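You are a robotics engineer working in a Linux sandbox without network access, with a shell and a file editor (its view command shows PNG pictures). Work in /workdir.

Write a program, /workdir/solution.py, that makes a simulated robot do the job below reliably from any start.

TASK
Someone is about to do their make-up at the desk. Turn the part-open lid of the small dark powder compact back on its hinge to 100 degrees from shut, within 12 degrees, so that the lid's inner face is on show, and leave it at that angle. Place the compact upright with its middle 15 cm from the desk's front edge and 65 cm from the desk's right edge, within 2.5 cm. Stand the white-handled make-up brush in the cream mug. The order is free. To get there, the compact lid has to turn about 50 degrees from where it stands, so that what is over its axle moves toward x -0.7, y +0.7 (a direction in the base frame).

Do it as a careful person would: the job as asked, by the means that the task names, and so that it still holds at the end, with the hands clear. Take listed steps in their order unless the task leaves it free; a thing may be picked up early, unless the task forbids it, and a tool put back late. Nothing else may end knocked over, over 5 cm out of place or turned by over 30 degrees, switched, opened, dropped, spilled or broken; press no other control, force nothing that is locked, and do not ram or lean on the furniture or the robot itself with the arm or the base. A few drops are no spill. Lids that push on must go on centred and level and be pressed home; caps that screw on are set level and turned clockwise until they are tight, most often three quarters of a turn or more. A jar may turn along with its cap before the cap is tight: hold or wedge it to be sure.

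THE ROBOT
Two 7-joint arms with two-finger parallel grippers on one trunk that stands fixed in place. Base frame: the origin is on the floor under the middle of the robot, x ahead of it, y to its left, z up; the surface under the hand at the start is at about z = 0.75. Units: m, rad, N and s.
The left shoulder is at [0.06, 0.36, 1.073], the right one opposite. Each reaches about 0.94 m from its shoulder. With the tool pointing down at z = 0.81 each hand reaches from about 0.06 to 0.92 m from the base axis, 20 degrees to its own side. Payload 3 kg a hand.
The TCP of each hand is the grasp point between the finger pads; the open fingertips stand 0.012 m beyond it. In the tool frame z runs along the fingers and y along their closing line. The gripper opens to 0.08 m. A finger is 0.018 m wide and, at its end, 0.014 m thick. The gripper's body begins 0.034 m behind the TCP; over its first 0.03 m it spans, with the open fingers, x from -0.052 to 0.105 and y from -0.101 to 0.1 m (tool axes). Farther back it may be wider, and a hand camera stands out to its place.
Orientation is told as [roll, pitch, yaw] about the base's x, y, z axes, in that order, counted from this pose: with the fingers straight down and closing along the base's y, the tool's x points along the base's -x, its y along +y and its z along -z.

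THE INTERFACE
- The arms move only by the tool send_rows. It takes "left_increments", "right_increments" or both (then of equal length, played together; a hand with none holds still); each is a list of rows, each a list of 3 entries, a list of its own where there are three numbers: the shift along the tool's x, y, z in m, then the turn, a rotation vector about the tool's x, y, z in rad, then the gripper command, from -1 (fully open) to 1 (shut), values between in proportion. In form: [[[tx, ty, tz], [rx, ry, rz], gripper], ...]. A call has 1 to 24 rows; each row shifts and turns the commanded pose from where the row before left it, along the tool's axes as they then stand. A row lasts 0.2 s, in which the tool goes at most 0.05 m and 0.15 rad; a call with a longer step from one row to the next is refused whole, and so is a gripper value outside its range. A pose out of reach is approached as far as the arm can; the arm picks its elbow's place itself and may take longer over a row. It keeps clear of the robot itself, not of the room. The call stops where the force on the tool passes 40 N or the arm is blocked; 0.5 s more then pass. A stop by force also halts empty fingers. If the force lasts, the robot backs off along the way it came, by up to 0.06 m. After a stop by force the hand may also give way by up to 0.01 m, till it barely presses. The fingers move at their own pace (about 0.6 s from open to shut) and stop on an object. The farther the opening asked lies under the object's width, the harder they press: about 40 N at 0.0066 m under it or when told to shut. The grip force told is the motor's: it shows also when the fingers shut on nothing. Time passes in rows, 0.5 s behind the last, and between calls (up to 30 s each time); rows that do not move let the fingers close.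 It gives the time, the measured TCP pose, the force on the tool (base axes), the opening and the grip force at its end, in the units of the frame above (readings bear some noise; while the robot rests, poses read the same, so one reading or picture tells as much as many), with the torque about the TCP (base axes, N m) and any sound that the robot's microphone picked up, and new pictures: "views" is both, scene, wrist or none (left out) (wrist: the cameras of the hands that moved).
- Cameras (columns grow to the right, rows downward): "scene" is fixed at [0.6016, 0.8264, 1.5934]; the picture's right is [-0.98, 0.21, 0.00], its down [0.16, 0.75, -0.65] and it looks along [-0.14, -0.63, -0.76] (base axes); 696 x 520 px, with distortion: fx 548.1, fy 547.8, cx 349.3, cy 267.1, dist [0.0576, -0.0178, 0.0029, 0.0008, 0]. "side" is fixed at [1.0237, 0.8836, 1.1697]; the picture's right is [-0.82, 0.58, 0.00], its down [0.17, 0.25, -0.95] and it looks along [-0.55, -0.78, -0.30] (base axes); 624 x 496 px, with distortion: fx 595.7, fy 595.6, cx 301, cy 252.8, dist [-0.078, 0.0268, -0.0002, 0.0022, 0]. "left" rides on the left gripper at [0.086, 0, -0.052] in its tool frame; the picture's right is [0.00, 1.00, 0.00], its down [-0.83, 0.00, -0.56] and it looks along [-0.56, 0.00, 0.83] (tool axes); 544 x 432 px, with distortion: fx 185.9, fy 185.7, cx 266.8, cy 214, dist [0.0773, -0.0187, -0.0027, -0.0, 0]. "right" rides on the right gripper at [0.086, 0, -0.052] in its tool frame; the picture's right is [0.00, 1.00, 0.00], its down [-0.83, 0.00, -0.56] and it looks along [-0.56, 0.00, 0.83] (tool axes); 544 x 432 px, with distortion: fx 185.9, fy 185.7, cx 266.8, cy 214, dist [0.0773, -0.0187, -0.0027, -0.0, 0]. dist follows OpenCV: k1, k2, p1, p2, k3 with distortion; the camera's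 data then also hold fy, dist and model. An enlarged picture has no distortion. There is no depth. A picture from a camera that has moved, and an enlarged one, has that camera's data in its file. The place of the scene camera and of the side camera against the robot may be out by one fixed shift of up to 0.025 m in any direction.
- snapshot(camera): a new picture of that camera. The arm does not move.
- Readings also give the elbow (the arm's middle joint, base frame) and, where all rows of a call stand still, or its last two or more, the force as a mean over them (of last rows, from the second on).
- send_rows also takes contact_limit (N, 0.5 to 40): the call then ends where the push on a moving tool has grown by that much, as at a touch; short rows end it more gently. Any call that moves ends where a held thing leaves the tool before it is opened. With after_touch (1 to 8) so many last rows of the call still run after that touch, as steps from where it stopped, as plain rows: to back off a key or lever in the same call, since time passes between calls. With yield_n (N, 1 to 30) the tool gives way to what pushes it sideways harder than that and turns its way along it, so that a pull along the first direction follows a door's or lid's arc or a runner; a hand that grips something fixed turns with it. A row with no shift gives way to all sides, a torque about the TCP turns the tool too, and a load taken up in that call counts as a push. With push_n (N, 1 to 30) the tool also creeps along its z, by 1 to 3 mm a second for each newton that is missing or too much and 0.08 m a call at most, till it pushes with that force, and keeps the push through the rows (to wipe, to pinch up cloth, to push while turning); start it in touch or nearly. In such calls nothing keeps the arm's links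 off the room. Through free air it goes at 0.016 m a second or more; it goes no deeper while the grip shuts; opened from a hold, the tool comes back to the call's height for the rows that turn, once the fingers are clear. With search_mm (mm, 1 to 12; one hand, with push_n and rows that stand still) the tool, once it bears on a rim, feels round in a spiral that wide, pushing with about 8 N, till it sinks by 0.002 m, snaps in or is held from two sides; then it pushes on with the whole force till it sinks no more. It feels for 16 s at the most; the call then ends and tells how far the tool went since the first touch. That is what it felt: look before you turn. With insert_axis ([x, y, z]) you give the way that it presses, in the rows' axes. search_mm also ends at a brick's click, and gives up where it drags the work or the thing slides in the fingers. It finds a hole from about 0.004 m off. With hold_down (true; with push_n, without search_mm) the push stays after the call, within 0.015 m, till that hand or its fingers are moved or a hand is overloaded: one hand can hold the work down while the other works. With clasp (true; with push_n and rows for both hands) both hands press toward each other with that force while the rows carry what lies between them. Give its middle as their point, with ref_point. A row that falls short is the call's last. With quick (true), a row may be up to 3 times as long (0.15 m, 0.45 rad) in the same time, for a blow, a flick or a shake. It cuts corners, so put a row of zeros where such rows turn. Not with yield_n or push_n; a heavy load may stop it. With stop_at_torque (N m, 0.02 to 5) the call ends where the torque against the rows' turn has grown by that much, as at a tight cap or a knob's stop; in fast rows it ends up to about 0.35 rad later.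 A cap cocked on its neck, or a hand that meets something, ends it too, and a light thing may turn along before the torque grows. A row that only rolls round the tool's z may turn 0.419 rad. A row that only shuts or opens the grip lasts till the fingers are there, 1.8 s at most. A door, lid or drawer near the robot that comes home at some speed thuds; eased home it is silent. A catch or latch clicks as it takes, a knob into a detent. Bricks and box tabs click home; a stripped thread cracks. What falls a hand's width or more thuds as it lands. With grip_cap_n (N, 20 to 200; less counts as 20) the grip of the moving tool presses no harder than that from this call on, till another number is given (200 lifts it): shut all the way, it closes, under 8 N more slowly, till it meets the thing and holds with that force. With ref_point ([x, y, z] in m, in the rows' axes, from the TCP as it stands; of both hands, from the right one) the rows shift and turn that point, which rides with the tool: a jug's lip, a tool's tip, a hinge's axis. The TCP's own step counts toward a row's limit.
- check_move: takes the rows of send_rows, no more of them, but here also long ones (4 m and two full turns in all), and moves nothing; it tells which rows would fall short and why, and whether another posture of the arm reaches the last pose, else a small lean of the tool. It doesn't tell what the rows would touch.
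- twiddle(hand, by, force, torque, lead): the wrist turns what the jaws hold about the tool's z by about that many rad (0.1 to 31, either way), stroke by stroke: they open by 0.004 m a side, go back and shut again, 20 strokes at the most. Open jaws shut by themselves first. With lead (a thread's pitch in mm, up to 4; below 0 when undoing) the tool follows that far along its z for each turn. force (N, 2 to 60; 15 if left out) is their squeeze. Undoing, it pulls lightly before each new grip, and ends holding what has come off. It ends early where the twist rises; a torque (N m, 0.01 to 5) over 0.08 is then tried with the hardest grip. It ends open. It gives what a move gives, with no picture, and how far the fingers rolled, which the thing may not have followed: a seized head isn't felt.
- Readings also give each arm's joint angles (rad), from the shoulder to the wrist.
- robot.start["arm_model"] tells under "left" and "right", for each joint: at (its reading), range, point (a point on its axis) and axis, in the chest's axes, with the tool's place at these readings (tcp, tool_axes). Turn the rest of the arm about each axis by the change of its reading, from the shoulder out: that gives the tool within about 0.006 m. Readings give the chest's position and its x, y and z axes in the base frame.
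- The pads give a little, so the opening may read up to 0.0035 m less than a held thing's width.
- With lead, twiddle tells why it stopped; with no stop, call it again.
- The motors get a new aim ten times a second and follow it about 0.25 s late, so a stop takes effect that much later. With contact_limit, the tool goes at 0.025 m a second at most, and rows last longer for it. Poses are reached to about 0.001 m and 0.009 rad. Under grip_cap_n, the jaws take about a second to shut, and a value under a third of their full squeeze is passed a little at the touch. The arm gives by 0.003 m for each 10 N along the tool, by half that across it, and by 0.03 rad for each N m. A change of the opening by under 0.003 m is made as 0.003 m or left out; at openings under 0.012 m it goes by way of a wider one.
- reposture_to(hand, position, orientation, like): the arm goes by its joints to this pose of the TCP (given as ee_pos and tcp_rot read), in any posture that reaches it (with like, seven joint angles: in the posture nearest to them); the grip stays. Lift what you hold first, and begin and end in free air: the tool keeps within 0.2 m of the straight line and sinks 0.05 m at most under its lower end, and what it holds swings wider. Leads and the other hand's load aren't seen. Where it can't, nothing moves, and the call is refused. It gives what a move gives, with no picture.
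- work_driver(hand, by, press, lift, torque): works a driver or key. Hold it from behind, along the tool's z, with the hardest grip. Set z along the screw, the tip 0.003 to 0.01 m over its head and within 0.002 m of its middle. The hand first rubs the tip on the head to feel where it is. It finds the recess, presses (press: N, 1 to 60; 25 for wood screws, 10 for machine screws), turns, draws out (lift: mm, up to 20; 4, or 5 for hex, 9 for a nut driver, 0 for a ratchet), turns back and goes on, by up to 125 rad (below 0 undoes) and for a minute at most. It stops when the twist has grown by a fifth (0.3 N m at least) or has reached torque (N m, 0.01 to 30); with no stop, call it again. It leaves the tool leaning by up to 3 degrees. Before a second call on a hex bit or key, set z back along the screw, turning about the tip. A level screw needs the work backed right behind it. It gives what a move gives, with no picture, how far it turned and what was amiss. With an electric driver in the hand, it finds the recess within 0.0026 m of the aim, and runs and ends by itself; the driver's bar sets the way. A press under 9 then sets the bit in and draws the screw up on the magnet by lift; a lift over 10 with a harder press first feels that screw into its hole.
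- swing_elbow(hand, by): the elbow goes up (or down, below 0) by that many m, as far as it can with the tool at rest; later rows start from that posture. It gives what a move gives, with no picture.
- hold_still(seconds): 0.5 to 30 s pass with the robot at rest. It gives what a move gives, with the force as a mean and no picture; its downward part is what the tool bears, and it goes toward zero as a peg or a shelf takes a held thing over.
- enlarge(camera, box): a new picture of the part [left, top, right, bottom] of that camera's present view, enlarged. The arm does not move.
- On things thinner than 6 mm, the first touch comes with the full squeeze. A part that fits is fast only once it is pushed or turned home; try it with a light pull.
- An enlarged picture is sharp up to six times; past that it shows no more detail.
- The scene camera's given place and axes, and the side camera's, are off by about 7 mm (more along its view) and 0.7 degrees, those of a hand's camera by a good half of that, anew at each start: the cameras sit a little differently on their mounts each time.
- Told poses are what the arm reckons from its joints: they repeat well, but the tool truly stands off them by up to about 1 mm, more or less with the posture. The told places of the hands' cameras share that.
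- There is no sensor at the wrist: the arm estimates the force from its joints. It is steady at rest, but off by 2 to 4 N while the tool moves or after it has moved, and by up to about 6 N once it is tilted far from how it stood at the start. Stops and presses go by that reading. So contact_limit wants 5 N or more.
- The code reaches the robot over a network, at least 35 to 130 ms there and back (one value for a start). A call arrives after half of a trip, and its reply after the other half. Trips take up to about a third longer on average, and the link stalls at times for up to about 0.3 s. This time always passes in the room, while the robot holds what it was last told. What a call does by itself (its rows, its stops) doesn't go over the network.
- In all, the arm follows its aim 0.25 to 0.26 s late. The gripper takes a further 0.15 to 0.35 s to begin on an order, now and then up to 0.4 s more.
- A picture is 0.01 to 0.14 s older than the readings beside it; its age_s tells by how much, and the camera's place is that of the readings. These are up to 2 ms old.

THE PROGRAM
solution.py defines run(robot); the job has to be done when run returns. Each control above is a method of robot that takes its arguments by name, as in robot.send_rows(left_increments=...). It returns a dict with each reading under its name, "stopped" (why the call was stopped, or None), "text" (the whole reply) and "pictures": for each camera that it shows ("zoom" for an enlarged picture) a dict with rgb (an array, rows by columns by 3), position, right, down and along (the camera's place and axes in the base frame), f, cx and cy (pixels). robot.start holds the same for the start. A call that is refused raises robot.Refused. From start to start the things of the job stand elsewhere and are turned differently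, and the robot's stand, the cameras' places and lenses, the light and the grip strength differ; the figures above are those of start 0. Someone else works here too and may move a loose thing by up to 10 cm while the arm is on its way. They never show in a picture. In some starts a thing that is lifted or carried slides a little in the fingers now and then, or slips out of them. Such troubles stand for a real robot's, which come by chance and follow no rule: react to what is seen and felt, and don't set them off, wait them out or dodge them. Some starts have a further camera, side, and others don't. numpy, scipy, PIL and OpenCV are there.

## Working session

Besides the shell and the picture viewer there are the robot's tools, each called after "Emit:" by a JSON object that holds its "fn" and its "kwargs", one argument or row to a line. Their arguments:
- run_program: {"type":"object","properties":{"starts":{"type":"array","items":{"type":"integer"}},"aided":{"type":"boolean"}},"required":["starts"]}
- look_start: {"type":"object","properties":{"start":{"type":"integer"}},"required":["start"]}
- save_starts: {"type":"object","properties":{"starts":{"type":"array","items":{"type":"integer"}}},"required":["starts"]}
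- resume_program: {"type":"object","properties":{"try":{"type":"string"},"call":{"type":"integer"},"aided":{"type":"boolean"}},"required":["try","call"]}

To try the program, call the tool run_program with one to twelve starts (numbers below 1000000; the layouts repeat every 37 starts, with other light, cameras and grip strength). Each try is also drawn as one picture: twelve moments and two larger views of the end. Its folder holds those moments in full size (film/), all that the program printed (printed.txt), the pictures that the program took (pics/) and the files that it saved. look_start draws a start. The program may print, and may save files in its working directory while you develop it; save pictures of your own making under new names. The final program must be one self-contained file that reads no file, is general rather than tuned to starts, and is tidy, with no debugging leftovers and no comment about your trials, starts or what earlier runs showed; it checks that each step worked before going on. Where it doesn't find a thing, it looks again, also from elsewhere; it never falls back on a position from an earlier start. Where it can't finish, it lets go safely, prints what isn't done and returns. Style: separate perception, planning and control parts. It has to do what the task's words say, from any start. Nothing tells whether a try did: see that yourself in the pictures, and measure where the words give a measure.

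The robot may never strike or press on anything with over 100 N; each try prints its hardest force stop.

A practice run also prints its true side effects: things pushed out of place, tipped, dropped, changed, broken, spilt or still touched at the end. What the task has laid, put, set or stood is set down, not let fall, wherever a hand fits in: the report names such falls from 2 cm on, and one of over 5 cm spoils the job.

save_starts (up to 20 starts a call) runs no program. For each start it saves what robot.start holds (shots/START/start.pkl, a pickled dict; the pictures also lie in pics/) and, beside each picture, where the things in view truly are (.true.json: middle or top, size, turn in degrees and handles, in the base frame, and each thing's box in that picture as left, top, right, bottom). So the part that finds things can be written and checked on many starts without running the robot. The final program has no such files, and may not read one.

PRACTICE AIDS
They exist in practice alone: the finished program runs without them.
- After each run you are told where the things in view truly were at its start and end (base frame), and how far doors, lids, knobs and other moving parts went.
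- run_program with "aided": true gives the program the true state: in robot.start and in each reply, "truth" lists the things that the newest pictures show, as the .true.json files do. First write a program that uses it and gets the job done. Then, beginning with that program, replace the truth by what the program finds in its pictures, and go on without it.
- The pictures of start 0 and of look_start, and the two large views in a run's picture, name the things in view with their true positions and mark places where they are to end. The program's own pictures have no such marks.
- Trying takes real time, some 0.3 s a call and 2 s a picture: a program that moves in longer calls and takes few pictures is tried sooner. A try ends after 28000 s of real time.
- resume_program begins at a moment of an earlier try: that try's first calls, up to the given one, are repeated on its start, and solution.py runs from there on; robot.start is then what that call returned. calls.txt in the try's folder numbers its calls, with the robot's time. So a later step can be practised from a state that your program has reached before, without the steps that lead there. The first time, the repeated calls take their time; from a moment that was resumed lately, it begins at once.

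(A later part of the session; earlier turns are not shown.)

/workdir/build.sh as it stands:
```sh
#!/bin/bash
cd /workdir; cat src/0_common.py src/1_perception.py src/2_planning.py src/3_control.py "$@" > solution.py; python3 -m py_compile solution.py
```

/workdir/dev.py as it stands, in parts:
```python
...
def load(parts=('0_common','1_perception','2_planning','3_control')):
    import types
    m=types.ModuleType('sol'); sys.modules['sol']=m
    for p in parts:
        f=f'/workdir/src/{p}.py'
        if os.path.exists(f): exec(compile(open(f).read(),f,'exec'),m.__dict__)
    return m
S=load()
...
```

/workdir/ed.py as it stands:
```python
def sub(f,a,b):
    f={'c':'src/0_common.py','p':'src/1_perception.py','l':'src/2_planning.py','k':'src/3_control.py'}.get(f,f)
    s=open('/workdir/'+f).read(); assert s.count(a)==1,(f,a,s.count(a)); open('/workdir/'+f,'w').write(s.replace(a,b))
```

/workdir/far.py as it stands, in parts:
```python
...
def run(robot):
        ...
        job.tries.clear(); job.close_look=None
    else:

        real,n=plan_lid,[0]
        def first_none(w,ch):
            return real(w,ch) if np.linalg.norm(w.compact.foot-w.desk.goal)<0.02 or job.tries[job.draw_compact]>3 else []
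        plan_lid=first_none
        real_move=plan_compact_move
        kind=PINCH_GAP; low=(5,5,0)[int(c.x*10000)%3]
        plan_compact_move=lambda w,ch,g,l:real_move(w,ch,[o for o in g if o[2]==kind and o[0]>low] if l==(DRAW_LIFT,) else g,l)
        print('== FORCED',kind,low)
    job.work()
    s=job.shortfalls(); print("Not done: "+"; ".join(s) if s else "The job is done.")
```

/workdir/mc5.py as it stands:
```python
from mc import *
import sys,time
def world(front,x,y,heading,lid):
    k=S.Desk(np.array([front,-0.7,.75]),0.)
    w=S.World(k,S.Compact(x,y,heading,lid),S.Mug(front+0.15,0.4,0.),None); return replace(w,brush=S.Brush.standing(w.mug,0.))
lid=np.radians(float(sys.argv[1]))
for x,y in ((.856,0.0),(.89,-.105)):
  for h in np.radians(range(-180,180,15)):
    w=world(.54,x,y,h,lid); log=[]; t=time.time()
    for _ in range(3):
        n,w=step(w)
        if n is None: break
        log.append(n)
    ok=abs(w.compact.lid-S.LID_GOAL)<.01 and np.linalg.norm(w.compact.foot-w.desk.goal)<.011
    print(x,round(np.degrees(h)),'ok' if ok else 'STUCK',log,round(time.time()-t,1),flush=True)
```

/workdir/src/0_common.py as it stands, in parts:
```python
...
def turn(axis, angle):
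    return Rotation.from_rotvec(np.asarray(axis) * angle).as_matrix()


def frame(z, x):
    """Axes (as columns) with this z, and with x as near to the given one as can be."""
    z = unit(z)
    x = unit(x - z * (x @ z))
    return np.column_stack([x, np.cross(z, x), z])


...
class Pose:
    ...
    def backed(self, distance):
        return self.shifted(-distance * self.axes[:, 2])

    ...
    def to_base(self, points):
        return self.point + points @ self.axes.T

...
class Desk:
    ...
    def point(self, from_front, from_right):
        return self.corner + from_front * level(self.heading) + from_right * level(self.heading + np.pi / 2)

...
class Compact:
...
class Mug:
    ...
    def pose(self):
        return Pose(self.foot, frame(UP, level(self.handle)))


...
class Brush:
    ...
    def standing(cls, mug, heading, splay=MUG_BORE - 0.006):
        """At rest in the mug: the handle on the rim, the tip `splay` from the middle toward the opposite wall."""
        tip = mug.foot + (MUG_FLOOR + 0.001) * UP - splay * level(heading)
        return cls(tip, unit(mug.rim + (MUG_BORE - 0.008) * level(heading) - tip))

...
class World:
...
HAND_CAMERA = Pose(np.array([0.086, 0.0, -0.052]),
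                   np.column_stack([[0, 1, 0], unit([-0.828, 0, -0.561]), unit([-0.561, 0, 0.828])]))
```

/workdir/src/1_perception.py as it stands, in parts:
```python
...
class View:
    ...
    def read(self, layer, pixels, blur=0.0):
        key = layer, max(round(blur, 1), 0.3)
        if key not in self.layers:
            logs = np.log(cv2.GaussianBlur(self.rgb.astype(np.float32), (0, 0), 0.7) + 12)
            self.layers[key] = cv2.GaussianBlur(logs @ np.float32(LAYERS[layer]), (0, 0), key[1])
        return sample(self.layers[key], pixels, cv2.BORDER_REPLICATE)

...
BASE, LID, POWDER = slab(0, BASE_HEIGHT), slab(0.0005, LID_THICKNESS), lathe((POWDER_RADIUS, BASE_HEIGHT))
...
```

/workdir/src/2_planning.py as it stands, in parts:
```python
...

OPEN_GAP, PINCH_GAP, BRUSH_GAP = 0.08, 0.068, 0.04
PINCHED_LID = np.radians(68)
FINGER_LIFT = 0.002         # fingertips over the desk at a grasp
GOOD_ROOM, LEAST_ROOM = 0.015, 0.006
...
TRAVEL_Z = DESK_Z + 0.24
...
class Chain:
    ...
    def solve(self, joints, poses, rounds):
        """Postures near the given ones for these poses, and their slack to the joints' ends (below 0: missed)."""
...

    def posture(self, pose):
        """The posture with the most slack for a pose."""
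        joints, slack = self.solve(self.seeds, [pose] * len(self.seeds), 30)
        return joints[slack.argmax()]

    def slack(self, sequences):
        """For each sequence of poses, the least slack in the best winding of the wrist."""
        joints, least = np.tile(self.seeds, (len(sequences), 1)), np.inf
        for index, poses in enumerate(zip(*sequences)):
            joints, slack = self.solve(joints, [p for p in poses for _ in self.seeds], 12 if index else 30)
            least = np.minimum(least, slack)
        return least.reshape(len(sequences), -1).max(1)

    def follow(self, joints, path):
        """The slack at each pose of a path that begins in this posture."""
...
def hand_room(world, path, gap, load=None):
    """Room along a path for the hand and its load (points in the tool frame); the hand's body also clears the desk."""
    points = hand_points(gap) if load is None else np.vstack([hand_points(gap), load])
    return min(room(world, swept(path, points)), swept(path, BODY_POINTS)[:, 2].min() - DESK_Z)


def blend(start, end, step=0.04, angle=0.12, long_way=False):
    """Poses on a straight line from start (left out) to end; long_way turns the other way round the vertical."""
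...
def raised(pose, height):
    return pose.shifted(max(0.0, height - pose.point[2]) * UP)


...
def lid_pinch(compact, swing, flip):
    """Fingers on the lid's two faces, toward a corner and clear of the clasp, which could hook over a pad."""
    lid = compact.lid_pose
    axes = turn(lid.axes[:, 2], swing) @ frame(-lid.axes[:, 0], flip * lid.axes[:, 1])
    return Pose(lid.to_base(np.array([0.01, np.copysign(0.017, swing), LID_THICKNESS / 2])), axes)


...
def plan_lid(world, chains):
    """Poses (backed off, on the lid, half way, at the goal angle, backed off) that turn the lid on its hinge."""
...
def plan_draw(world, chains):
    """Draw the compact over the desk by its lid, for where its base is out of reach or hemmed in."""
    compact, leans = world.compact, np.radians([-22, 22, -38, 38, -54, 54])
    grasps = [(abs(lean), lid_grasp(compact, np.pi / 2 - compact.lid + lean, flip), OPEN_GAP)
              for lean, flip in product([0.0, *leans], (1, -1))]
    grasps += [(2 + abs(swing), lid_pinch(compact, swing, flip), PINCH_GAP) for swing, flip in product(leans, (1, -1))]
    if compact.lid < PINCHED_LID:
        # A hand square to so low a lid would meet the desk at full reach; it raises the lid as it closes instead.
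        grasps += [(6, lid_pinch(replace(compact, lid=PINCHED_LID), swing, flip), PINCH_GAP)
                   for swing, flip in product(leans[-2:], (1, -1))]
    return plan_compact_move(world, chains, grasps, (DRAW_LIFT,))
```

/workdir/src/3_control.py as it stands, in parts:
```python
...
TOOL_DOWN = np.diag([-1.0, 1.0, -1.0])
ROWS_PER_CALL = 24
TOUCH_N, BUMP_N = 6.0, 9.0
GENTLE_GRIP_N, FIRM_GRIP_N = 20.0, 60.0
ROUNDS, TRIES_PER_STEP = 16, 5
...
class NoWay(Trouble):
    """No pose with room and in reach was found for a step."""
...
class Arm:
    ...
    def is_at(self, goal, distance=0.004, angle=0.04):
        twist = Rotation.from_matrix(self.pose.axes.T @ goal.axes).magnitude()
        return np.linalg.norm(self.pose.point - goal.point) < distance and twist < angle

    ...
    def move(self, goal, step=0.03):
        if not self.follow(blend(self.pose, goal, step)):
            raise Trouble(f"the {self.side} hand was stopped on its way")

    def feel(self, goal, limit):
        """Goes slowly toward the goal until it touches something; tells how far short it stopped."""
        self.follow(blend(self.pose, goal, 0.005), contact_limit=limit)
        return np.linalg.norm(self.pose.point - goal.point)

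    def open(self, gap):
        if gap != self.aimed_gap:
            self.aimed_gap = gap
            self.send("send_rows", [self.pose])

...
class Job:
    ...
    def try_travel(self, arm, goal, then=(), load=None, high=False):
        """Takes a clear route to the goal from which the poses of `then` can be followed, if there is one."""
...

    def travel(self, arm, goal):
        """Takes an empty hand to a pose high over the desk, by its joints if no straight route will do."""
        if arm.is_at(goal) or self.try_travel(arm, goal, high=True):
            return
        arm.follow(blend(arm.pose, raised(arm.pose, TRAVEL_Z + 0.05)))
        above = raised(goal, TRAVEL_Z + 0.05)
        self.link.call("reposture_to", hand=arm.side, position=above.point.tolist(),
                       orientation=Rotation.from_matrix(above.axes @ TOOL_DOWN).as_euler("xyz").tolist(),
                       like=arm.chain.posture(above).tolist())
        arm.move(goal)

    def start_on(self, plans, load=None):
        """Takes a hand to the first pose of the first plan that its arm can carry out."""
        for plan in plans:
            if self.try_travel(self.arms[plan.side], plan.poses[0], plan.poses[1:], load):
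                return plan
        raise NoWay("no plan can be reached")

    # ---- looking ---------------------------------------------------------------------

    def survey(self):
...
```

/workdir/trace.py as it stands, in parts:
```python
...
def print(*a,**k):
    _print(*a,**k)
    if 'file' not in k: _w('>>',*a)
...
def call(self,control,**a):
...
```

```bash
cd /workdir && sed -n '/SET UP/,$p' runs/028_start17/notes.txt | cut -c1-260 | head -24; echo; sed -n '/SET UP/,$p' runs/025_start12/notes.txt | grep check: | cut -c1-260; grep -h "check:" runs/02[568]*/notes.txt | cut -d' ' -f4- | sed 's/[0-9.]\+/N/g' | cut -c1-150 | sort | uniq -c | sort -rn | head
```

```text
[85 114s] >> == SET UP compact 0.8443 0.0027 yaw 166.4 lid 50.9
[88 114s] fit mug 0.7507 0.2506 None match 0.86 view 1.00 ok
[89 114s] fit brush [0.7634 0.2492 0.8309] -5.0 stands True match 0.89 view 1.00 ok
[90 114s] fit compact 0.8452 -0.0017 yaw 165.4 lid 49.7 match 0.90 view 0.35 NO
[91 114s] fit compact 0.8444 0.0028 yaw 166.3 lid 51.1 match 1.00 view 0.66 ok
[91 114s] >> turn_lid: there is no grasp on the compact
[97 149s] fit compact 0.8455 0.0002 yaw 166.7 lid 50.8 match 1.00 view 1.00 ok
[99 149s] check: right hand would fall short: row 10, 11, 12, 13, 14, 15, 16, 17, 18, 19, 20, 21, 22, 23 (row 10: joint 2, 7 at its end (1 is at the shoulder); short by 0.004 m and 0.035 rad; another posture of the ar
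[100 149s] check: right hand would fall short: row 7, 8, 9, 10, 11, 12, 13, 14, 15, 16, 17, 18, 19, 20, 21, 22, 23, 24 (row 7: the arm is stretched; short by 0.004 m and 0.314 rad; another posture of the arm reaches th
[101 149s] check: right hand would fall short: row 10, 11, 12, 13, 14, 15, 16, 17, 18, 19, 20, 21, 22, 23 (row 10: joint 2, 7 at its end (1 is at the shoulder); short by 0.004 m and 0.035 rad; another posture of the ar
[102 149s] check: right hand would fall short: row 7, 8, 9, 10, 11, 12, 13, 14, 15, 16, 17, 18, 19, 20, 21, 22, 23, 24 (row 7: the arm is stretched; short by 0.004 m and 0.314 rad; another posture of the arm reaches th
[103 149s] check: right hand would fall short: row 10, 11, 12, 13, 14, 15, 16, 17, 18 (row 10: joint 2, 7 at its end (1 is at the shoulder); short by 0.004 m and 0.035 rad; another posture of the arm reaches the last p
[104 149s] check: right hand would fall short: row 7, 8, 9, 10, 11, 12, 13, 14, 15, 16, 17, 18, 19, 20, 21, 22, 23 (row 7: the arm is stretched; short by 0.004 m and 0.314 rad; another posture of the arm reaches the la
[105 149s] check: right hand would fall short: row 9, 10, 11, 12, 13, 14, 15, 16, 17 (row 9: joint 2, 7 at its end (1 is at the shoulder); short by 0.004 m and 0.035 rad; another posture of the arm reaches the last pos
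[106 149s] check: right hand would fall short: row 6, 7, 8, 9, 10, 11, 12, 13, 14, 15, 16, 17, 18, 19, 20, 21, 22 (row 6: the arm is stretched; short by 0.002 m and 0.105 rad; another posture of the arm reaches the las
[106 149s] >> draw_compact: no plan can be reached
[115 168s] fit mug 0.7507 0.2507 None match 0.87 view 1.00 ok
[116 168s] fit brush [0.7632 0.2492 0.8301] -5.0 stands True match 0.88 view 1.00 ok
[117 168s] fit compact 0.8452 -0.0018 yaw 165.5 lid 50.5 match 0.90 view 0.35 NO
[118 168s] fit compact 0.8447 0.0026 yaw 166.3 lid 49.6 match 1.00 view 0.64 ok
[118 168s] >> Not done: the lid stands at 51 degrees; the compact is 16.5 cm from its place

      2 right hand would fall short: row N, N, N, N, N, N, N, N, N, N, N, N, N, N, N, N, N, N (row N: the arm is stretched; short by N m and N rad; another po
      2 right hand would fall short: row N, N, N, N, N, N, N, N, N, N, N, N, N, N, N, N, N (row N: the arm is stretched; short by N m and N rad; another postu
      2 right hand would fall short: row N, N, N, N, N, N, N, N, N, N, N, N, N, N (row N: joint N, N at its end (N is at the shoulder); short by N m and N rad
      2 right hand would fall short: row N, N, N, N, N, N, N, N, N (row N: joint N, N at its end (N is at the shoulder); short by N m and N rad; another postu
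      1 right hand would fall short: row N, N, N, N, N, N, N, N, N, N, N, N, N, N, N, N, N, N, N, N, N (row N: joint N, N at its end (N is at the shoulder); s
      1 right hand would fall short: row N, N, N, N, N, N, N, N, N, N, N, N, N, N, N (row N: joint N, N at its end (N is at the shoulder); short by N m and N 
      1 right hand would fall short: row N, N, N, N, N, N, N, N, N, N, N, N (row N: the arm is stretched; short by N m and N rad; another posture of the arm r
      1 right hand would fall short: row N, N, N, N, N, N, N, N, N, N, N (row N: the arm is stretched; short by N m and N rad; another posture of the arm reac
      1 right hand would fall short: row N, N, N, N, N (row N: the arm is stretched; short by N m and N rad; another posture of the arm reaches the last pose)
      1 right hand would fall short: row N (row N: the arm is stretched; short by N m and N rad; another posture of the arm reaches the last pose)
```

```bash
cd /workdir && cat > pin.py <<'EOF'
from rp import *
import re
def tool(p):
    ax=np.column_stack([p['right'],p['down'],p['along']])@S.HAND_CAMERA.axes.T
    return S.Pose(np.array(p['position'])-ax@S.HAND_CAMERA.point,ax)
for run in sys.argv[1:]:
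    fs=sorted(glob.glob(f'runs/{run}/pics/*_left.json')+glob.glob(f'runs/{run}/pics/*_right.json'))
    for f in fs:
        t=tool(json.load(open(f)))
        if t.point[2]<0.825 and 'right' in f or t.point[2]<0.825 and t.point[2]>0.78:
            print(run,f[-14:],t.point.round(3),'roll',round(np.degrees(np.arcsin(abs(t.axes[2,1])))),'tilt',round(np.degrees(np.arccos(-t.axes[2,2]))))
EOF
python3 pin.py 028_start11 028_start13 022_start108 025_start1 025_start3 026_start8
cat > mc4.py <<'EOF'
from mc import *
import sys
from itertools import product
def world(front,x,y,heading,lid):
    k=S.Desk(np.array([front,-0.7,.75]),0.)
    w=S.World(k,S.Compact(x,y,heading,lid),S.Mug(front+0.15,0.4,0.),None); return replace(w,brush=S.Brush.standing(w.mug,0.))
def pinch(compact,swing,flip,a,b):
    lid=compact.lid_pose
    axes=S.turn(lid.axes[:,2],swing)@S.frame(-lid.axes[:,0],flip*lid.axes[:,1])
    return S.Pose(lid.to_base(np.array([a,np.copysign(b,swing),S.LID_THICKNESS/2])),axes)
for x,y in ((.856,0.0),(.89,-.105)):
  for h in np.radians([-120,-105,-90,-75,-60,-45,75,90,105,120,135,150]):
    w=world(.54,x,y,h,np.radians(49.9)); c=w.compact
    bare=replace(w,compact=None); best=[]
    for up,a,f in product((0,5),(-45,-35,-25,25,35,45),(1,)):
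        g=pinch(replace(c,lid=c.lid+np.radians(up)),np.radians(a),np.sign(a)*int(sys.argv[1]),.023,.022)
        hr=S.hand_room(bare,[g.backed(.065),g],.04)
        sl=max(ch[s].slack([[g.backed(.065),g]])[0] for s in S.SIDES)
        if sl>0.03: best.append(f'+{up}/{a}:{sl:.2f}({hr*1000:.0f})')
    print(x,round(np.degrees(h)),' '.join(best))
EOF
python3 mc4.py 1
```

```text
028_start11 092_right.json [ 0.643 -0.325  0.804] roll 22 tilt 57
028_start11 126_right.json [ 0.639 -0.102  0.792] roll 0 tilt 27
028_start13 085_right.json [ 0.711 -0.281  0.803] roll 22 tilt 57
028_start13 119_right.json [ 0.652 -0.061  0.802] roll 0 tilt 18
022_start108 074_right.json [ 0.685 -0.15   0.799] roll 0 tilt 40
0.856 -120 +0/-45:0.42(-2) +0/-35:0.40(3) +0/-25:0.45(9) +5/-45:0.45(8) +5/-35:0.47(14) +5/-25:0.46(19)
0.856 -105 +0/-45:0.39(-2) +0/-35:0.27(3) +0/-25:0.48(9) +5/-45:0.39(8) +5/-35:0.38(14) +5/-25:0.51(19)
0.856 -90 +0/-45:0.15(-2) +0/-35:0.40(3) +0/-25:0.44(9) +5/-45:0.20(8) +5/-35:0.44(14) +5/-25:0.45(19)
0.856 -75 +0/-45:0.41(-2) +0/-35:0.43(3) +0/-25:0.32(6) +5/-45:0.40(8) +5/-35:0.46(11) +5/-25:0.34(11)
0.856 -60 +0/-45:0.40(-2) +0/-35:0.28(3) +5/-45:0.43(6) +5/-35:0.33(6) +5/-25:0.08(6)
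0.856 -45 +0/-45:0.17(-2) +5/-45:0.26(6)
0.856 75 +0/25:0.32(6) +0/35:0.43(3) +0/45:0.41(-2) +5/25:0.34(11) +5/35:0.46(11) +5/45:0.40(8)
0.856 90 +0/25:0.43(9) +0/35:0.40(3) +0/45:0.14(-2) +5/25:0.45(19) +5/35:0.44(14) +5/45:0.20(8)
0.856 105 +0/25:0.48(9) +0/35:0.27(3) +0/45:0.39(-2) +5/25:0.51(19) +5/35:0.39(14) +5/45:0.39(8)
0.856 120 +0/25:0.44(9) +0/35:0.41(3) +0/45:0.42(-2) +5/25:0.47(19) +5/35:0.47(14) +5/45:0.46(8)
0.856 135 +0/25:0.48(9) +0/35:0.43(3) +0/45:0.31(-2) +5/25:0.46(19) +5/35:0.49(14) +5/45:0.31(8)
0.856 150 +0/-25:0.09(9) +0/25:0.46(9) +0/35:0.35(3) +0/45:0.12(-2) +5/25:0.51(19) +5/35:0.41(14) +5/45:0.21(8)
0.89 -120 +0/-45:0.24(-2) +0/-35:0.28(3) +0/-25:0.47(6) +5/-45:0.35(6) +5/-35:0.42(8) +5/-25:0.53(7)
0.89 -105 +0/-45:0.10(-2) +0/-35:0.30(3) +0/-25:0.54(6) +5/-45:0.18(6) +5/-35:0.39(6) +5/-25:0.53(7)
0.89 -90 +0/-45:0.38(-2) +0/-35:0.46(3) +0/-25:0.43(6) +5/-45:0.23(6) +5/-35:0.50(6) +5/-25:0.44(6)
0.89 -75 +0/-45:0.46(-2) +0/-35:0.42(3) +0/-25:0.27(6) +5/-45:0.46(6) +5/-35:0.44(6) +5/-25:0.30(6)
0.89 -60 +0/-45:0.37(-2) +0/-35:0.20(3) +5/-45:0.41(6) +5/-35:0.27(6)
0.89 -45 +5/-45:0.14(6)
0.89 75 
0.89 90 +0/35:0.08(3) +0/45:0.34(-2) +5/35:0.20(6) +5/45:0.41(6)
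0.89 105 +0/25:0.19(6) +0/35:0.43(3) +0/45:0.45(-2) +5/25:0.24(7) +5/35:0.47(6) +5/45:0.46(6)
0.89 120 +0/25:0.43(6) +0/35:0.46(3) +0/45:0.42(-2) +5/25:0.44(7) +5/35:0.47(8) +5/45:0.41(6)
0.89 135 +0/25:0.46(6) +0/35:0.41(3) +0/45:0.21(-2) +5/25:0.52(7) +5/35:0.44(7) +5/45:0.25(6)
0.89 150 +0/25:0.46(6) +0/35:0.26(3) +0/45:0.31(-2) +5/25:0.53(7) +5/35:0.43(6) +5/45:0.35(6)/workdir/pin.py:11: RuntimeWarning: invalid value encountered in arccos
  print(run,f[-14:],t.point.round(3),'roll',round(np.degrees(np.arcsin(abs(t.axes[2,1])))),'tilt',round(np.degrees(np.arccos(-t.axes[2,2]))))
Traceback (most recent call last):
  File "/workdir/pin.py", line 11, in <module>
    print(run,f[-14:],t.point.round(3),'roll',round(np.degrees(np.arcsin(abs(t.axes[2,1])))),'tilt',round(np.degrees(np.arccos(-t.axes[2,2]))))
                                                                                                    ~~~~~^^^^^^^^^^^^^^^^^^^^^^^^^^^^^^^^^^^^^
ValueError: cannot convert float NaN to integer
```

```bash
cd /workdir && python3 - <<'EOF'
from ed import sub
sub('l','OPEN_GAP, PINCH_GAP, BRUSH_GAP = 0.08, 0.068, 0.04\nPINCHED_LID = np.radians(68)\n','OPEN_GAP, BRUSH_GAP, PINCH_GAP = 0.08, 0.04, 0.045\n')
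sub('l','toward a corner and clear','at a corner and so clear')
sub('l','[0.01, np.copysign(0.017, swing), LID','[0.023, np.copysign(0.022, swing), LID')
sub('l','''    if compact.lid < PINCHED_LID:
        # A hand square to so low a lid would meet the desk at full reach; it raises the lid as it closes instead.
        grasps += [(6, lid_pinch(replace(compact, lid=PINCHED_LID), swing, flip), PINCH_GAP)
                   for swing, flip in product(leans[-2:], (1, -1))]
''','')
sub('k','''    def travel(self, arm, goal):
        """Takes an empty hand to a pose high over the desk, by its joints if no straight route will do."""
        if arm.is_at(goal) or self.try_travel(arm, goal, high=True):
            return
        arm.follow(blend(arm.pose, raised(arm.pose, TRAVEL_Z + 0.05)))
        above = raised(goal, TRAVEL_Z + 0.05)
        self.link.call("reposture_to", hand=arm.side, position=above.point.tolist(),
                       orientation=Rotation.from_matrix(above.axes @ TOOL_DOWN).as_euler("xyz").tolist(),
                       like=arm.chain.posture(above).tolist())
        arm.move(goal)

    def start_on(self, plans, load=None):
        """Takes a hand to the first pose of the first plan that its arm can carry out."""
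        for plan in plans:
            if self.try_travel(self.arms[plan.side], plan.poses[0], plan.poses[1:], load):
                return plan
        raise NoWay("no plan can be reached")
''','''    def travel(self, arm, goal):
        """Takes an empty hand to a pose high over the desk, by its joints if no straight route will do."""
        if not arm.is_at(goal) and not self.try_travel(arm, goal, high=True):
            arm.swing_over([goal])
            arm.move(goal)

    def start_on(self, plans, load=None):
        """Takes a hand to the first pose of the first plan that its arm can carry out, if need be in a new posture."""
        refused = []
        for plan in plans:
            if self.try_travel(self.arms[plan.side], plan.poses[0], plan.poses[1:], load):
                return plan
            refused.append(plan)
        for plan in refused[:2] if load is None else ():
            with suppress(Trouble):
                self.arms[plan.side].swing_over(plan.poses)
            if self.try_travel(self.arms[plan.side], plan.poses[0], plan.poses[1:]):
                return plan
        raise NoWay("no plan can be reached")
''')
sub('k','''    def feel(self, goal, limit):''','''    def swing_over(self, poses):
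        """Goes by the joints to high over the first of these poses, in the posture that suits them all best."""
        self.follow(blend(self.pose, raised(self.pose, SWING_Z)))
        above = raised(poses[0], SWING_Z)
        self.link.call("reposture_to", hand=self.side, position=above.point.tolist(),
                       orientation=Rotation.from_matrix(above.axes @ TOOL_DOWN).as_euler("xyz").tolist(),
                       like=self.chain.posture([above, *poses]).tolist())

    def feel(self, goal, limit):''')
sub('k','ROWS_PER_CALL = 24\n','ROWS_PER_CALL = 24\nSWING_Z = TRAVEL_Z + 0.05\n')
sub('l','''    def posture(self, pose):
        """The posture with the most slack for a pose."""
        joints, slack = self.solve(self.seeds, [pose] * len(self.seeds), 30)
        return joints[slack.argmax()]

    def slack(self, sequences):
        """For each sequence of poses, the least slack in the best winding of the wrist."""
        joints, least = np.tile(self.seeds, (len(sequences), 1)), np.inf
        for index, poses in enumerate(zip(*sequences)):
            joints, slack = self.solve(joints, [p for p in poses for _ in self.seeds], 12 if index else 30)
            least = np.minimum(least, slack)
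        return least.reshape(len(sequences), -1).max(1)
''','''    def windings(self, sequences):
        """For each sequence of poses and each winding of the wrist: the first posture, and the least slack."""
        joints, stages = np.tile(self.seeds, (len(sequences), 1)), []
        for poses in zip(*sequences):
            joints, slack = self.solve(joints, [p for p in poses for _ in self.seeds], 12 if stages else 30)
            stages.append((joints, slack))
        return stages[0][0], np.min([slack for _, slack in stages], 0)

    def posture(self, poses):
        """The posture at the first pose that leaves the most slack for all of them."""
        joints, slack = self.windings([poses])
        return joints[slack.argmax()]

    def slack(self, sequences):
        """For each sequence of poses, the least slack in the best winding of the wrist."""
        return self.windings(sequences)[1].reshape(len(sequences), -1).max(1)
''')
s=open('/workdir/far.py').read()
s=s.replace("low=(5,5,0)[int(c.x*10000)%3]","low=0")
open('/workdir/far.py','w').write(s)
EOF
python3 mc5.py 50 > m50.txt & python3 mc5.py 100 > m100.txt; wait; paste m50.txt m100.txt | grep STUCK; ./build.sh trace.py far.py; sed -i 's/np.arccos(-t.axes\[2,2\])/np.arccos(min(1,-t.axes[2,2]))/' pin.py; python3 pin.py 022_start108; cat runs/022_start108/printed.txt
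```

```text
0.89 -120 ok ['draw', 'lid'] 2.7	0.89 -120 STUCK [] 4.5
0.89 -60 STUCK [] 2.3	0.89 -60 ok ['drawPINCH'] 1.7
0.89 -45 STUCK [] 2.3	0.89 -45 ok ['drawPINCH'] 1.7
0.89 75 STUCK [] 2.3	0.89 75 ok ['drawPINCH'] 2.1
0.89 90 STUCK [] 3.6	0.89 90 ok ['drawPINCH'] 5.4
0.89 105 STUCK [] 2.3	0.89 105 ok ['drawPINCH'] 3.2
0.89 150 ok ['drawPINCH', 'lid'] 2.3	0.89 150 STUCK [] 3.2
022_start108 074_right.json [ 0.685 -0.15   0.799] roll 0 tilt 40
022_start108 108_right.json [ 0.631 -0.148  0.786] roll 0 tilt 0
022_start108 137_right.json [ 0.576 -0.003  0.822] roll 0 tilt 59
022_start108 140_right.json [ 0.632 -0.002  0.789] roll 0 tilt 59
022_start108 170_right.json [ 0.656 -0.003  0.805] roll 0 tilt 18
stand_brush: done
turn_lid: the compact is not where it was
turn_lid: no plan can be reached
draw_compact: done
turn_lid: done
turn_lid: done
The job is done.
```

Emit:
{"fn": "run_program", "kwargs": {
  "starts": [0,7,9,17,5,12],
  "aided": true
}}

```text
start 0: the program ran to its end; ended at 169 s after 120 calls; force stops 0; side effects: none; picture: runs/029_start0/film.png
truly, at the start (base frame, m): compact lid middle [0.598, -0.146, 0.791], turned to 49.9 degrees (shut 0.0, open 115.0); powder compact middle [0.607, -0.156, 0.757], turned 43.0 degrees; desk front top [0.57, -0.02, 0.75], turned -90.0 degrees; makeup brush middle [0.494, 0.159, 0.766], turned -41.0 degrees; mug middle [0.597, 0.467, 0.797], turned 115.0 degrees; bedside cabinet middle [1.098, -0.818, 0.25], turned -90.0 degrees
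truly, at the end (base frame, m): compact lid middle [0.563, 0.03, 0.795], turned to 99.7 degrees (shut 0.0, open 115.0); powder compact middle [0.591, 0.001, 0.757], turned 44.0 degrees; desk front top [0.57, -0.02, 0.75], turned -90.0 degrees; makeup brush middle [0.606, 0.463, 0.834], turned 91.0 degrees; mug middle [0.597, 0.467, 0.797], turned 115.0 degrees; bedside cabinet middle [1.098, -0.818, 0.25], turned -90.0 degrees; pocket tissue pack middle [0.818, 0.402, 0.761], turned 10.0 degrees; right desk drawer middle [0.64, -0.303, 0.649], slid to 0.0 (shut 0.0, open 0.35); tissue middle [0.858, 0.229, 0.754], its own corners [[0.81, 0.329, 0.75], [0.779, 0.143, 0.754], [0.838, 0.212, 0.761], [0.947, 0.304, 0.751]], 85% lying open
truly, parts that move: compact lid turns from 0 (shut) to 115 (open) degrees: 49.9 at the start, 48.3 to 99.7 on the way, 99.7 at the end; left desk drawer slides from 0 (shut) to 350 (open) mm: 0 at the start, 0 to 0 on the way, 0 at the end; hand soap pump slides from 0 (shut) to 13 (open) mm: -0 at the start, -0 to -0 on the way, -0 at the end; right desk drawer slides from 0 (shut) to 350 (open) mm: 0 at the start, 0 to 0 on the way, 0 at the end
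== FORCED 0.045 0
stand_brush: done
turn_lid: there is no grasp on the compact
draw_compact: done
turn_lid: done
The job is done.

start 7: the program ran to its end; ended at 188 s after 133 calls; force stops 0; side effects: none; picture: runs/029_start7/film.png
truly, at the start (base frame, m): compact lid middle [0.715, -0.05, 0.791], turned to 49.9 degrees (shut 0.0, open 115.0); powder compact middle [0.727, -0.043, 0.757], turned 120.0 degrees; desk front top [0.62, -0.02, 0.75], turned -90.0 degrees; makeup brush middle [0.605, 0.236, 0.766], turned -101.0 degrees; mug middle [0.73, 0.357, 0.797], turned -26.0 degrees; bedside cabinet middle [1.148, -0.818, 0.25], turned -90.0 degrees
truly, at the end (base frame, m): compact lid middle [0.604, -0.016, 0.795], turned to 97.6 degrees (shut 0.0, open 115.0); powder compact middle [0.638, 0.002, 0.757], turned 118.0 degrees; desk front top [0.62, -0.02, 0.75], turned -90.0 degrees; makeup brush middle [0.726, 0.369, 0.833], turned 27.0 degrees; mug middle [0.73, 0.357, 0.797], turned -26.0 degrees; bedside cabinet middle [1.148, -0.818, 0.25], turned -90.0 degrees; pocket tissue pack middle [0.868, 0.402, 0.761], turned 10.0 degrees; tissue middle [0.908, 0.229, 0.754], its own corners [[0.86, 0.329, 0.75], [0.829, 0.143, 0.754], [0.888, 0.212, 0.761], [0.997, 0.304, 0.751]], 85% lying open; left desk drawer middle [0.69, 0.346, 0.649], slid to 0.0 (shut 0.0, open 0.35)
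truly, parts that move: compact lid turns from 0 (shut) to 115 (open) degrees: 49.9 at the start, 49.9 to 97.6 on the way, 97.6 at the end; right desk drawer slides from 0 (shut) to 350 (open) mm: 0 at the start, 0 to 0 on the way, 0 at the end; left desk drawer slides from 0 (shut) to 350 (open) mm: 0 at the start, 0 to 0 on the way, 0 at the end; laptop lid turns from 0 (shut) to 135 (open) degrees: -0 at the start, -0 to -0 on the way, -0 at the end
== FORCED 0.045 0
stand_brush: done
turn_lid: there is no grasp on the compact
draw_compact: the compact is not where it was
turn_lid: there is no grasp on the compact
draw_compact: done
turn_lid: done
The job is done.

start 9: the program ran to its end; ended at 188 s after 132 calls; force stops 0; side effects: none; picture: runs/029_start9/film.png
truly, at the start (base frame, m): compact lid middle [0.641, -0.095, 0.791], turned to 49.9 degrees (shut 0.0, open 115.0); powder compact middle [0.655, -0.095, 0.757], turned 89.0 degrees; desk front top [0.57, -0.07, 0.75], turned -90.0 degrees; makeup brush middle [0.5, 0.075, 0.766], turned -123.0 degrees; mug middle [0.509, 0.245, 0.797], turned -172.0 degrees; bedside cabinet middle [1.098, -0.868, 0.25], turned -90.0 degrees; pocket tissue pack middle [0.818, 0.352, 0.761], turned 10.0 degrees
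truly, at the end (base frame, m): compact lid middle [0.487, -0.009, 0.791], turned to 49.9 degrees (shut 0.0, open 115.0); powder compact middle [0.5, -0.006, 0.757], turned 103.0 degrees; desk front top [0.57, -0.07, 0.75], turned -90.0 degrees; makeup brush middle [0.539, 0.25, 0.834], turned 6.0 degrees; mug middle [0.509, 0.245, 0.797], turned -172.0 degrees; bedside cabinet middle [1.098, -0.868, 0.25], turned -90.0 degrees; pocket tissue pack middle [0.818, 0.352, 0.761], turned 10.0 degrees; right desk drawer middle [0.64, -0.353, 0.649], slid to 0.0 (shut 0.0, open 0.35); left desk drawer middle [0.64, 0.296, 0.649], slid to 0.0 (shut 0.0, open 0.35); tissue middle [0.858, 0.179, 0.754], its own corners [[0.81, 0.279, 0.75], [0.779, 0.093, 0.754], [0.838, 0.162, 0.761], [0.947, 0.254, 0.751]], 85% lying open
truly, parts that move: compact lid turns from 0 (shut) to 115 (open) degrees: 49.9 at the start, 48.8 to 50 on the way, 49.9 at the end; right desk drawer slides from 0 (shut) to 350 (open) mm: 0 at the start, 0 to 0 on the way, 0 at the end; hand soap pump slides from 0 (shut) to 13 (open) mm: -0 at the start, -0 to -0 on the way, -0 at the end; left desk drawer slides from 0 (shut) to 350 (open) mm: 0 at the start, 0 to 0 on the way, 0 at the end; sprayer button slides from 0 (shut) to 4 (open) mm: -0 at the start, -0 to -0 on the way, -0 at the end
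== FORCED 0.045 0
stand_brush: done
turn_lid: there is no grasp on the compact
draw_compact: done
turn_lid: the compact is not where it was
turn_lid: there is no grasp on the compact
draw_compact: no plan can be reached
Not done: the lid stands at 48 degrees; the compact is 9.5 cm from its place

start 17: the program ran to its end; ended at 216 s after 158 calls; force stops 0; side effects: none; picture: runs/029_start17/film.png
truly, at the start (base frame, m): compact lid middle [0.754, -0.002, 0.791], turned to 49.9 degrees (shut 0.0, open 115.0); powder compact middle [0.751, 0.012, 0.757], turned -169.0 degrees; desk front top [0.67, -0.07, 0.75], turned -90.0 degrees; makeup brush middle [0.709, 0.118, 0.766], turned 177.0 degrees; mug middle [0.759, 0.236, 0.797], turned -55.0 degrees
truly, at the end (base frame, m): compact lid middle [0.677, -0.094, 0.794], turned to 101.9 degrees (shut 0.0, open 115.0); powder compact middle [0.687, -0.054, 0.757], turned 167.0 degrees; desk front top [0.67, -0.07, 0.75], turned -90.0 degrees; makeup brush middle [0.762, 0.249, 0.834], turned 0.0 degrees; mug middle [0.759, 0.236, 0.797], turned -55.0 degrees; bedside cabinet middle [1.198, -0.868, 0.25], turned -90.0 degrees; pocket tissue pack middle [0.918, 0.352, 0.761], turned 10.0 degrees; left desk drawer middle [0.74, 0.296, 0.649], slid to 0.0 (shut 0.0, open 0.35); right desk drawer middle [0.74, -0.353, 0.649], slid to 0.0 (shut 0.0, open 0.35); tissue middle [0.958, 0.179, 0.754], its own corners [[0.91, 0.279, 0.75], [0.879, 0.093, 0.754], [0.938, 0.162, 0.761], [1.047, 0.254, 0.751]], 85% lying open
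truly, parts that move: compact lid turns from 0 (shut) to 115 (open) degrees: 49.9 at the start, 49.9 to 101.9 on the way, 101.9 at the end; right desk drawer slides from 0 (shut) to 350 (open) mm: 0 at the start, 0 to 0 on the way, 0 at the end; left desk drawer slides from 0 (shut) to 350 (open) mm: 0 at the start, 0 to 0 on the way, 0 at the end; laptop lid turns from 0 (shut) to 135 (open) degrees: -0 at the start, -0 to -0 on the way, -0 at the end
stand_brush: done
draw_compact: done
== SET UP compact 0.8455 0.0042 yaw 165.7 lid 50.0
turn_lid: there is no grasp on the compact
draw_compact: done
turn_lid: done
The job is done.

start 5: the program ran to its end; ended at 359 s after 288 calls; force stops 0; side effects: none; picture: runs/029_start5/film.png
truly, at the start (base frame, m): compact lid middle [0.776, -0.179, 0.791], turned to 49.9 degrees (shut 0.0, open 115.0); powder compact middle [0.789, -0.173, 0.757], turned 116.0 degrees; desk front top [0.67, -0.02, 0.75], turned -90.0 degrees; makeup brush middle [0.661, 0.286, 0.766], turned 80.0 degrees; mug middle [0.582, 0.132, 0.797], turned 178.0 degrees; bedside cabinet middle [1.198, -0.818, 0.25], turned -90.0 degrees
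truly, at the end (base frame, m): compact lid middle [0.679, 0.105, 0.792], turned to 52.7 degrees (shut 0.0, open 115.0); powder compact middle [0.678, 0.09, 0.757], turned -4.0 degrees; desk front top [0.67, -0.02, 0.75], turned -90.0 degrees; makeup brush middle [0.603, 0.143, 0.834], turned 90.0 degrees; mug middle [0.582, 0.132, 0.797], turned 178.0 degrees; sponge middle [0.63, 0.69, 0.766]; travel pot lid middle [0.88, 0.65, 0.783], turned -90.0 degrees; pocket tissue pack middle [0.918, 0.402, 0.761], turned 10.0 degrees; travel pot middle [0.88, 0.65, 0.768], turned -90.0 degrees; left desk drawer middle [0.74, 0.346, 0.649], slid to 0.0 (shut 0.0, open 0.35); travel pot lid middle [0.9, 0.72, 0.783], turned -90.0 degrees
truly, parts that move: compact lid turns from 0 (shut) to 115 (open) degrees: 49.9 at the start, 49.7 to 52.8 on the way, 52.7 at the end; left desk drawer slides from 0 (shut) to 350 (open) mm: 0 at the start, 0 to 0 on the way, 0 at the end; right desk drawer slides from 0 (shut) to 350 (open) mm: 0 at the start, 0 to 0 on the way, 0 at the end; sprayer button slides from 0 (shut) to 4 (open) mm: -0 at the start, -0 to -0 on the way, -0 at the end; laptop lid turns from 0 (shut) to 135 (open) degrees: -0 at the start, -0 to -0 on the way, -0 at the end
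stand_brush: done
draw_compact: done
draw_compact: done
== SET UP compact 0.8428 -0.0213 yaw -1.8 lid 53.6
turn_lid: there is no grasp on the compact
draw_compact: done
turn_lid: the compact is not where it was
turn_lid: there is no grasp on the compact
draw_compact: there is no grasp on the compact
Not done: the lid stands at 43 degrees; the compact is 9.5 cm from its place

start 12: the program ran to its end; ended at 191 s after 160 calls; force stops 0; side effects: none; picture: runs/029_start12/film.png
truly, at the start (base frame, m): compact lid middle [0.748, -0.087, 0.791], turned to 49.9 degrees (shut 0.0, open 115.0); powder compact middle [0.762, -0.09, 0.757], turned 77.0 degrees; desk front top [0.67, -0.12, 0.75], turned -90.0 degrees; makeup brush middle [0.637, 0.041, 0.766], turned -174.0 degrees; mug middle [0.722, 0.193, 0.797], turned 72.0 degrees; bedside cabinet middle [1.198, -0.918, 0.25], turned -90.0 degrees
truly, at the end (base frame, m): compact lid middle [0.672, -0.134, 0.795], turned to 99.7 degrees (shut 0.0, open 115.0); powder compact middle [0.691, -0.099, 0.757], turned 151.0 degrees; desk front top [0.67, -0.12, 0.75], turned -90.0 degrees; makeup brush middle [0.73, 0.173, 0.834], turned 2.0 degrees; mug middle [0.722, 0.193, 0.797], turned 73.0 degrees; bedside cabinet middle [1.198, -0.918, 0.25], turned -90.0 degrees; pocket tissue pack middle [0.918, 0.302, 0.761], turned 10.0 degrees; left desk drawer middle [0.74, 0.246, 0.649], slid to 0.0 (shut 0.0, open 0.35); right desk drawer middle [0.74, -0.403, 0.649], slid to 0.0 (shut 0.0, open 0.35); sponge middle [0.63, 0.59, 0.766]
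truly, parts that move: compact lid turns from 0 (shut) to 115 (open) degrees: 49.9 at the start, 49.6 to 99.7 on the way, 99.7 at the end; right desk drawer slides from 0 (shut) to 350 (open) mm: 0 at the start, 0 to 0 on the way, 0 at the end; left desk drawer slides from 0 (shut) to 350 (open) mm: 0 at the start, 0 to 0 on the way, 0 at the end; laptop lid turns from 0 (shut) to 135 (open) degrees: -0 at the start, -0 to -0 on the way, -0 at the end
stand_brush: done
draw_compact: done
draw_compact: there is no grasp on the compact
draw_compact: there is no grasp on the compact
draw_compact: there is no grasp on the compact
draw_compact: there is no grasp on the compact
== SET UP compact 0.7202 -0.0988 yaw 150.9 lid 52.9
turn_lid: done
carry_compact: done
The job is done.
```

```bash
cd /workdir && tail -22 runs/029_start5/notes.txt | cut -c1-150; python3 - <<'EOF'
from mc import *
k=S.Desk(np.array([.54,-0.65,.75]),0.)
mug=S.Mug(.601,.131,np.radians(178))
for lid in (43,52.7):
    w=S.World(k,S.Compact(.678,.09,np.radians(-94),np.radians(lid)),mug,S.Brush.standing(mug,np.radians(90)))
    print(lid,len(S.plan_lid(w,ch)),[(p.side,p.gap,round(p.cost,1)) for p in S.plan_draw(w,ch)])
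EOF
(python3 mc.py 0 250 > m50.txt & python3 mc.py 250 500 > m100.txt; wait); cat m50.txt m100.txt
```

```text
[251 324s] fit brush [0.6144 0.1069 0.76  ] -34.8 stands False match 0.30 view 1.00 NO
[252 324s] fit brush [0.6218 0.0726 0.76  ] 0.4 stands False match 0.26 view 1.00 NO
[253 324s] fit brush [0.6422 0.0915 0.76  ] 106.8 stands False match 0.30 view 1.00 NO
[254 324s] fit brush [0.5544 0.2316 0.76  ] -75.5 stands False match 0.04 view 0.47 NO
[255 324s] fit compact 0.6976 0.0294 yaw 176.7 lid 14.4 match 0.26 view 1.00 NO
[256 324s] fit compact 0.6711 0.0251 yaw -4.7 lid 110.6 match 0.36 view 1.00 NO
[257 324s] fit compact 0.6862 0.0934 yaw 179.0 lid 45.0 match 0.76 view 1.00 ok
[264 340s] fit brush [0.601  0.1438 0.8307] 87.9 stands True match 0.87 view 1.00 ok
[264 340s] >> turn_lid: there is no grasp on the compact
[264 340s] >> draw_compact: there is no grasp on the compact
[271 346s] fit mug 0.6001 0.1280 None match 0.79 view 1.00 ok
[273 346s] fit brush [0.6506 0.1482 0.76  ] -74.3 stands False match 0.28 view 1.00 NO
[274 346s] fit brush [0.6473 0.1726 0.76  ] -48.5 stands False match 0.26 view 0.93 NO
[275 346s] fit brush [0.7357 0.0784 0.76  ] -176.4 stands False match 0.26 view 0.95 NO
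[276 346s] fit brush [0.6215 0.0724 0.76  ] 0.4 stands False match 0.26 view 1.00 NO
[277 346s] fit brush [0.6429 0.0937 0.76  ] 105.1 stands False match 0.30 view 1.00 NO
[278 346s] fit brush [0.5563 0.2338 0.76  ] -79.3 stands False match 0.03 view 0.46 NO
[279 346s] fit brush [0.6359 0.1218 0.76  ] -133.4 stands False match 0.27 view 1.00 NO
[280 346s] fit brush [0.5419 0.1306 0.76  ] -70.8 stands False match 0.32 view 0.95 NO
[281 346s] fit compact 0.6857 0.0928 yaw -177.1 lid 43.5 match 0.75 view 1.00 ok
[288 358s] fit brush [0.6008 0.1461 0.8294] 88.5 stands True match 0.89 view 1.00 ok
[288 358s] >> Not done: the lid stands at 43 degrees; the compact is 9.5 cm from its place
43 0 []
52.7 0 [('right', 0.045, np.float64(4.4)), ('right', 0.045, np.float64(4.4)), ('right', 0.045, np.float64(4.7)), ('right', 0.045, np.float64(4.7))]
216 (np.True_, 'stand lid carry')
14 (np.True_, 'shift stand lid carry')
12 (np.True_, 'stand lid draw')
4 (np.True_, 'stand draw lid')
2 (np.True_, 'stand draw lid carry')
1 (np.True_, 'shift stand draw lid')
1 (np.True_, 'stand lid')
431 mug ['lid', 'carry'] front 0.54 compact (0.15, 0.65) -114 mug (0.22, 0.94) -104 brush (0.21, 0.83) -169
204 (np.True_, 'stand lid carry')
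21 (np.True_, 'shift stand lid carry')
9 (np.True_, 'stand lid draw')
8 (np.True_, 'stand draw lid')
3 (np.True_, 'stand draw lid carry')
1 (np.True_, 'shift stand draw lid')
1 (np.True_, 'shift stand lid draw')
1 (np.True_, 'stand lid')
1 (np.True_, 'stand drawPINCH lid')
1 (np.False_, 'lid carry')
```

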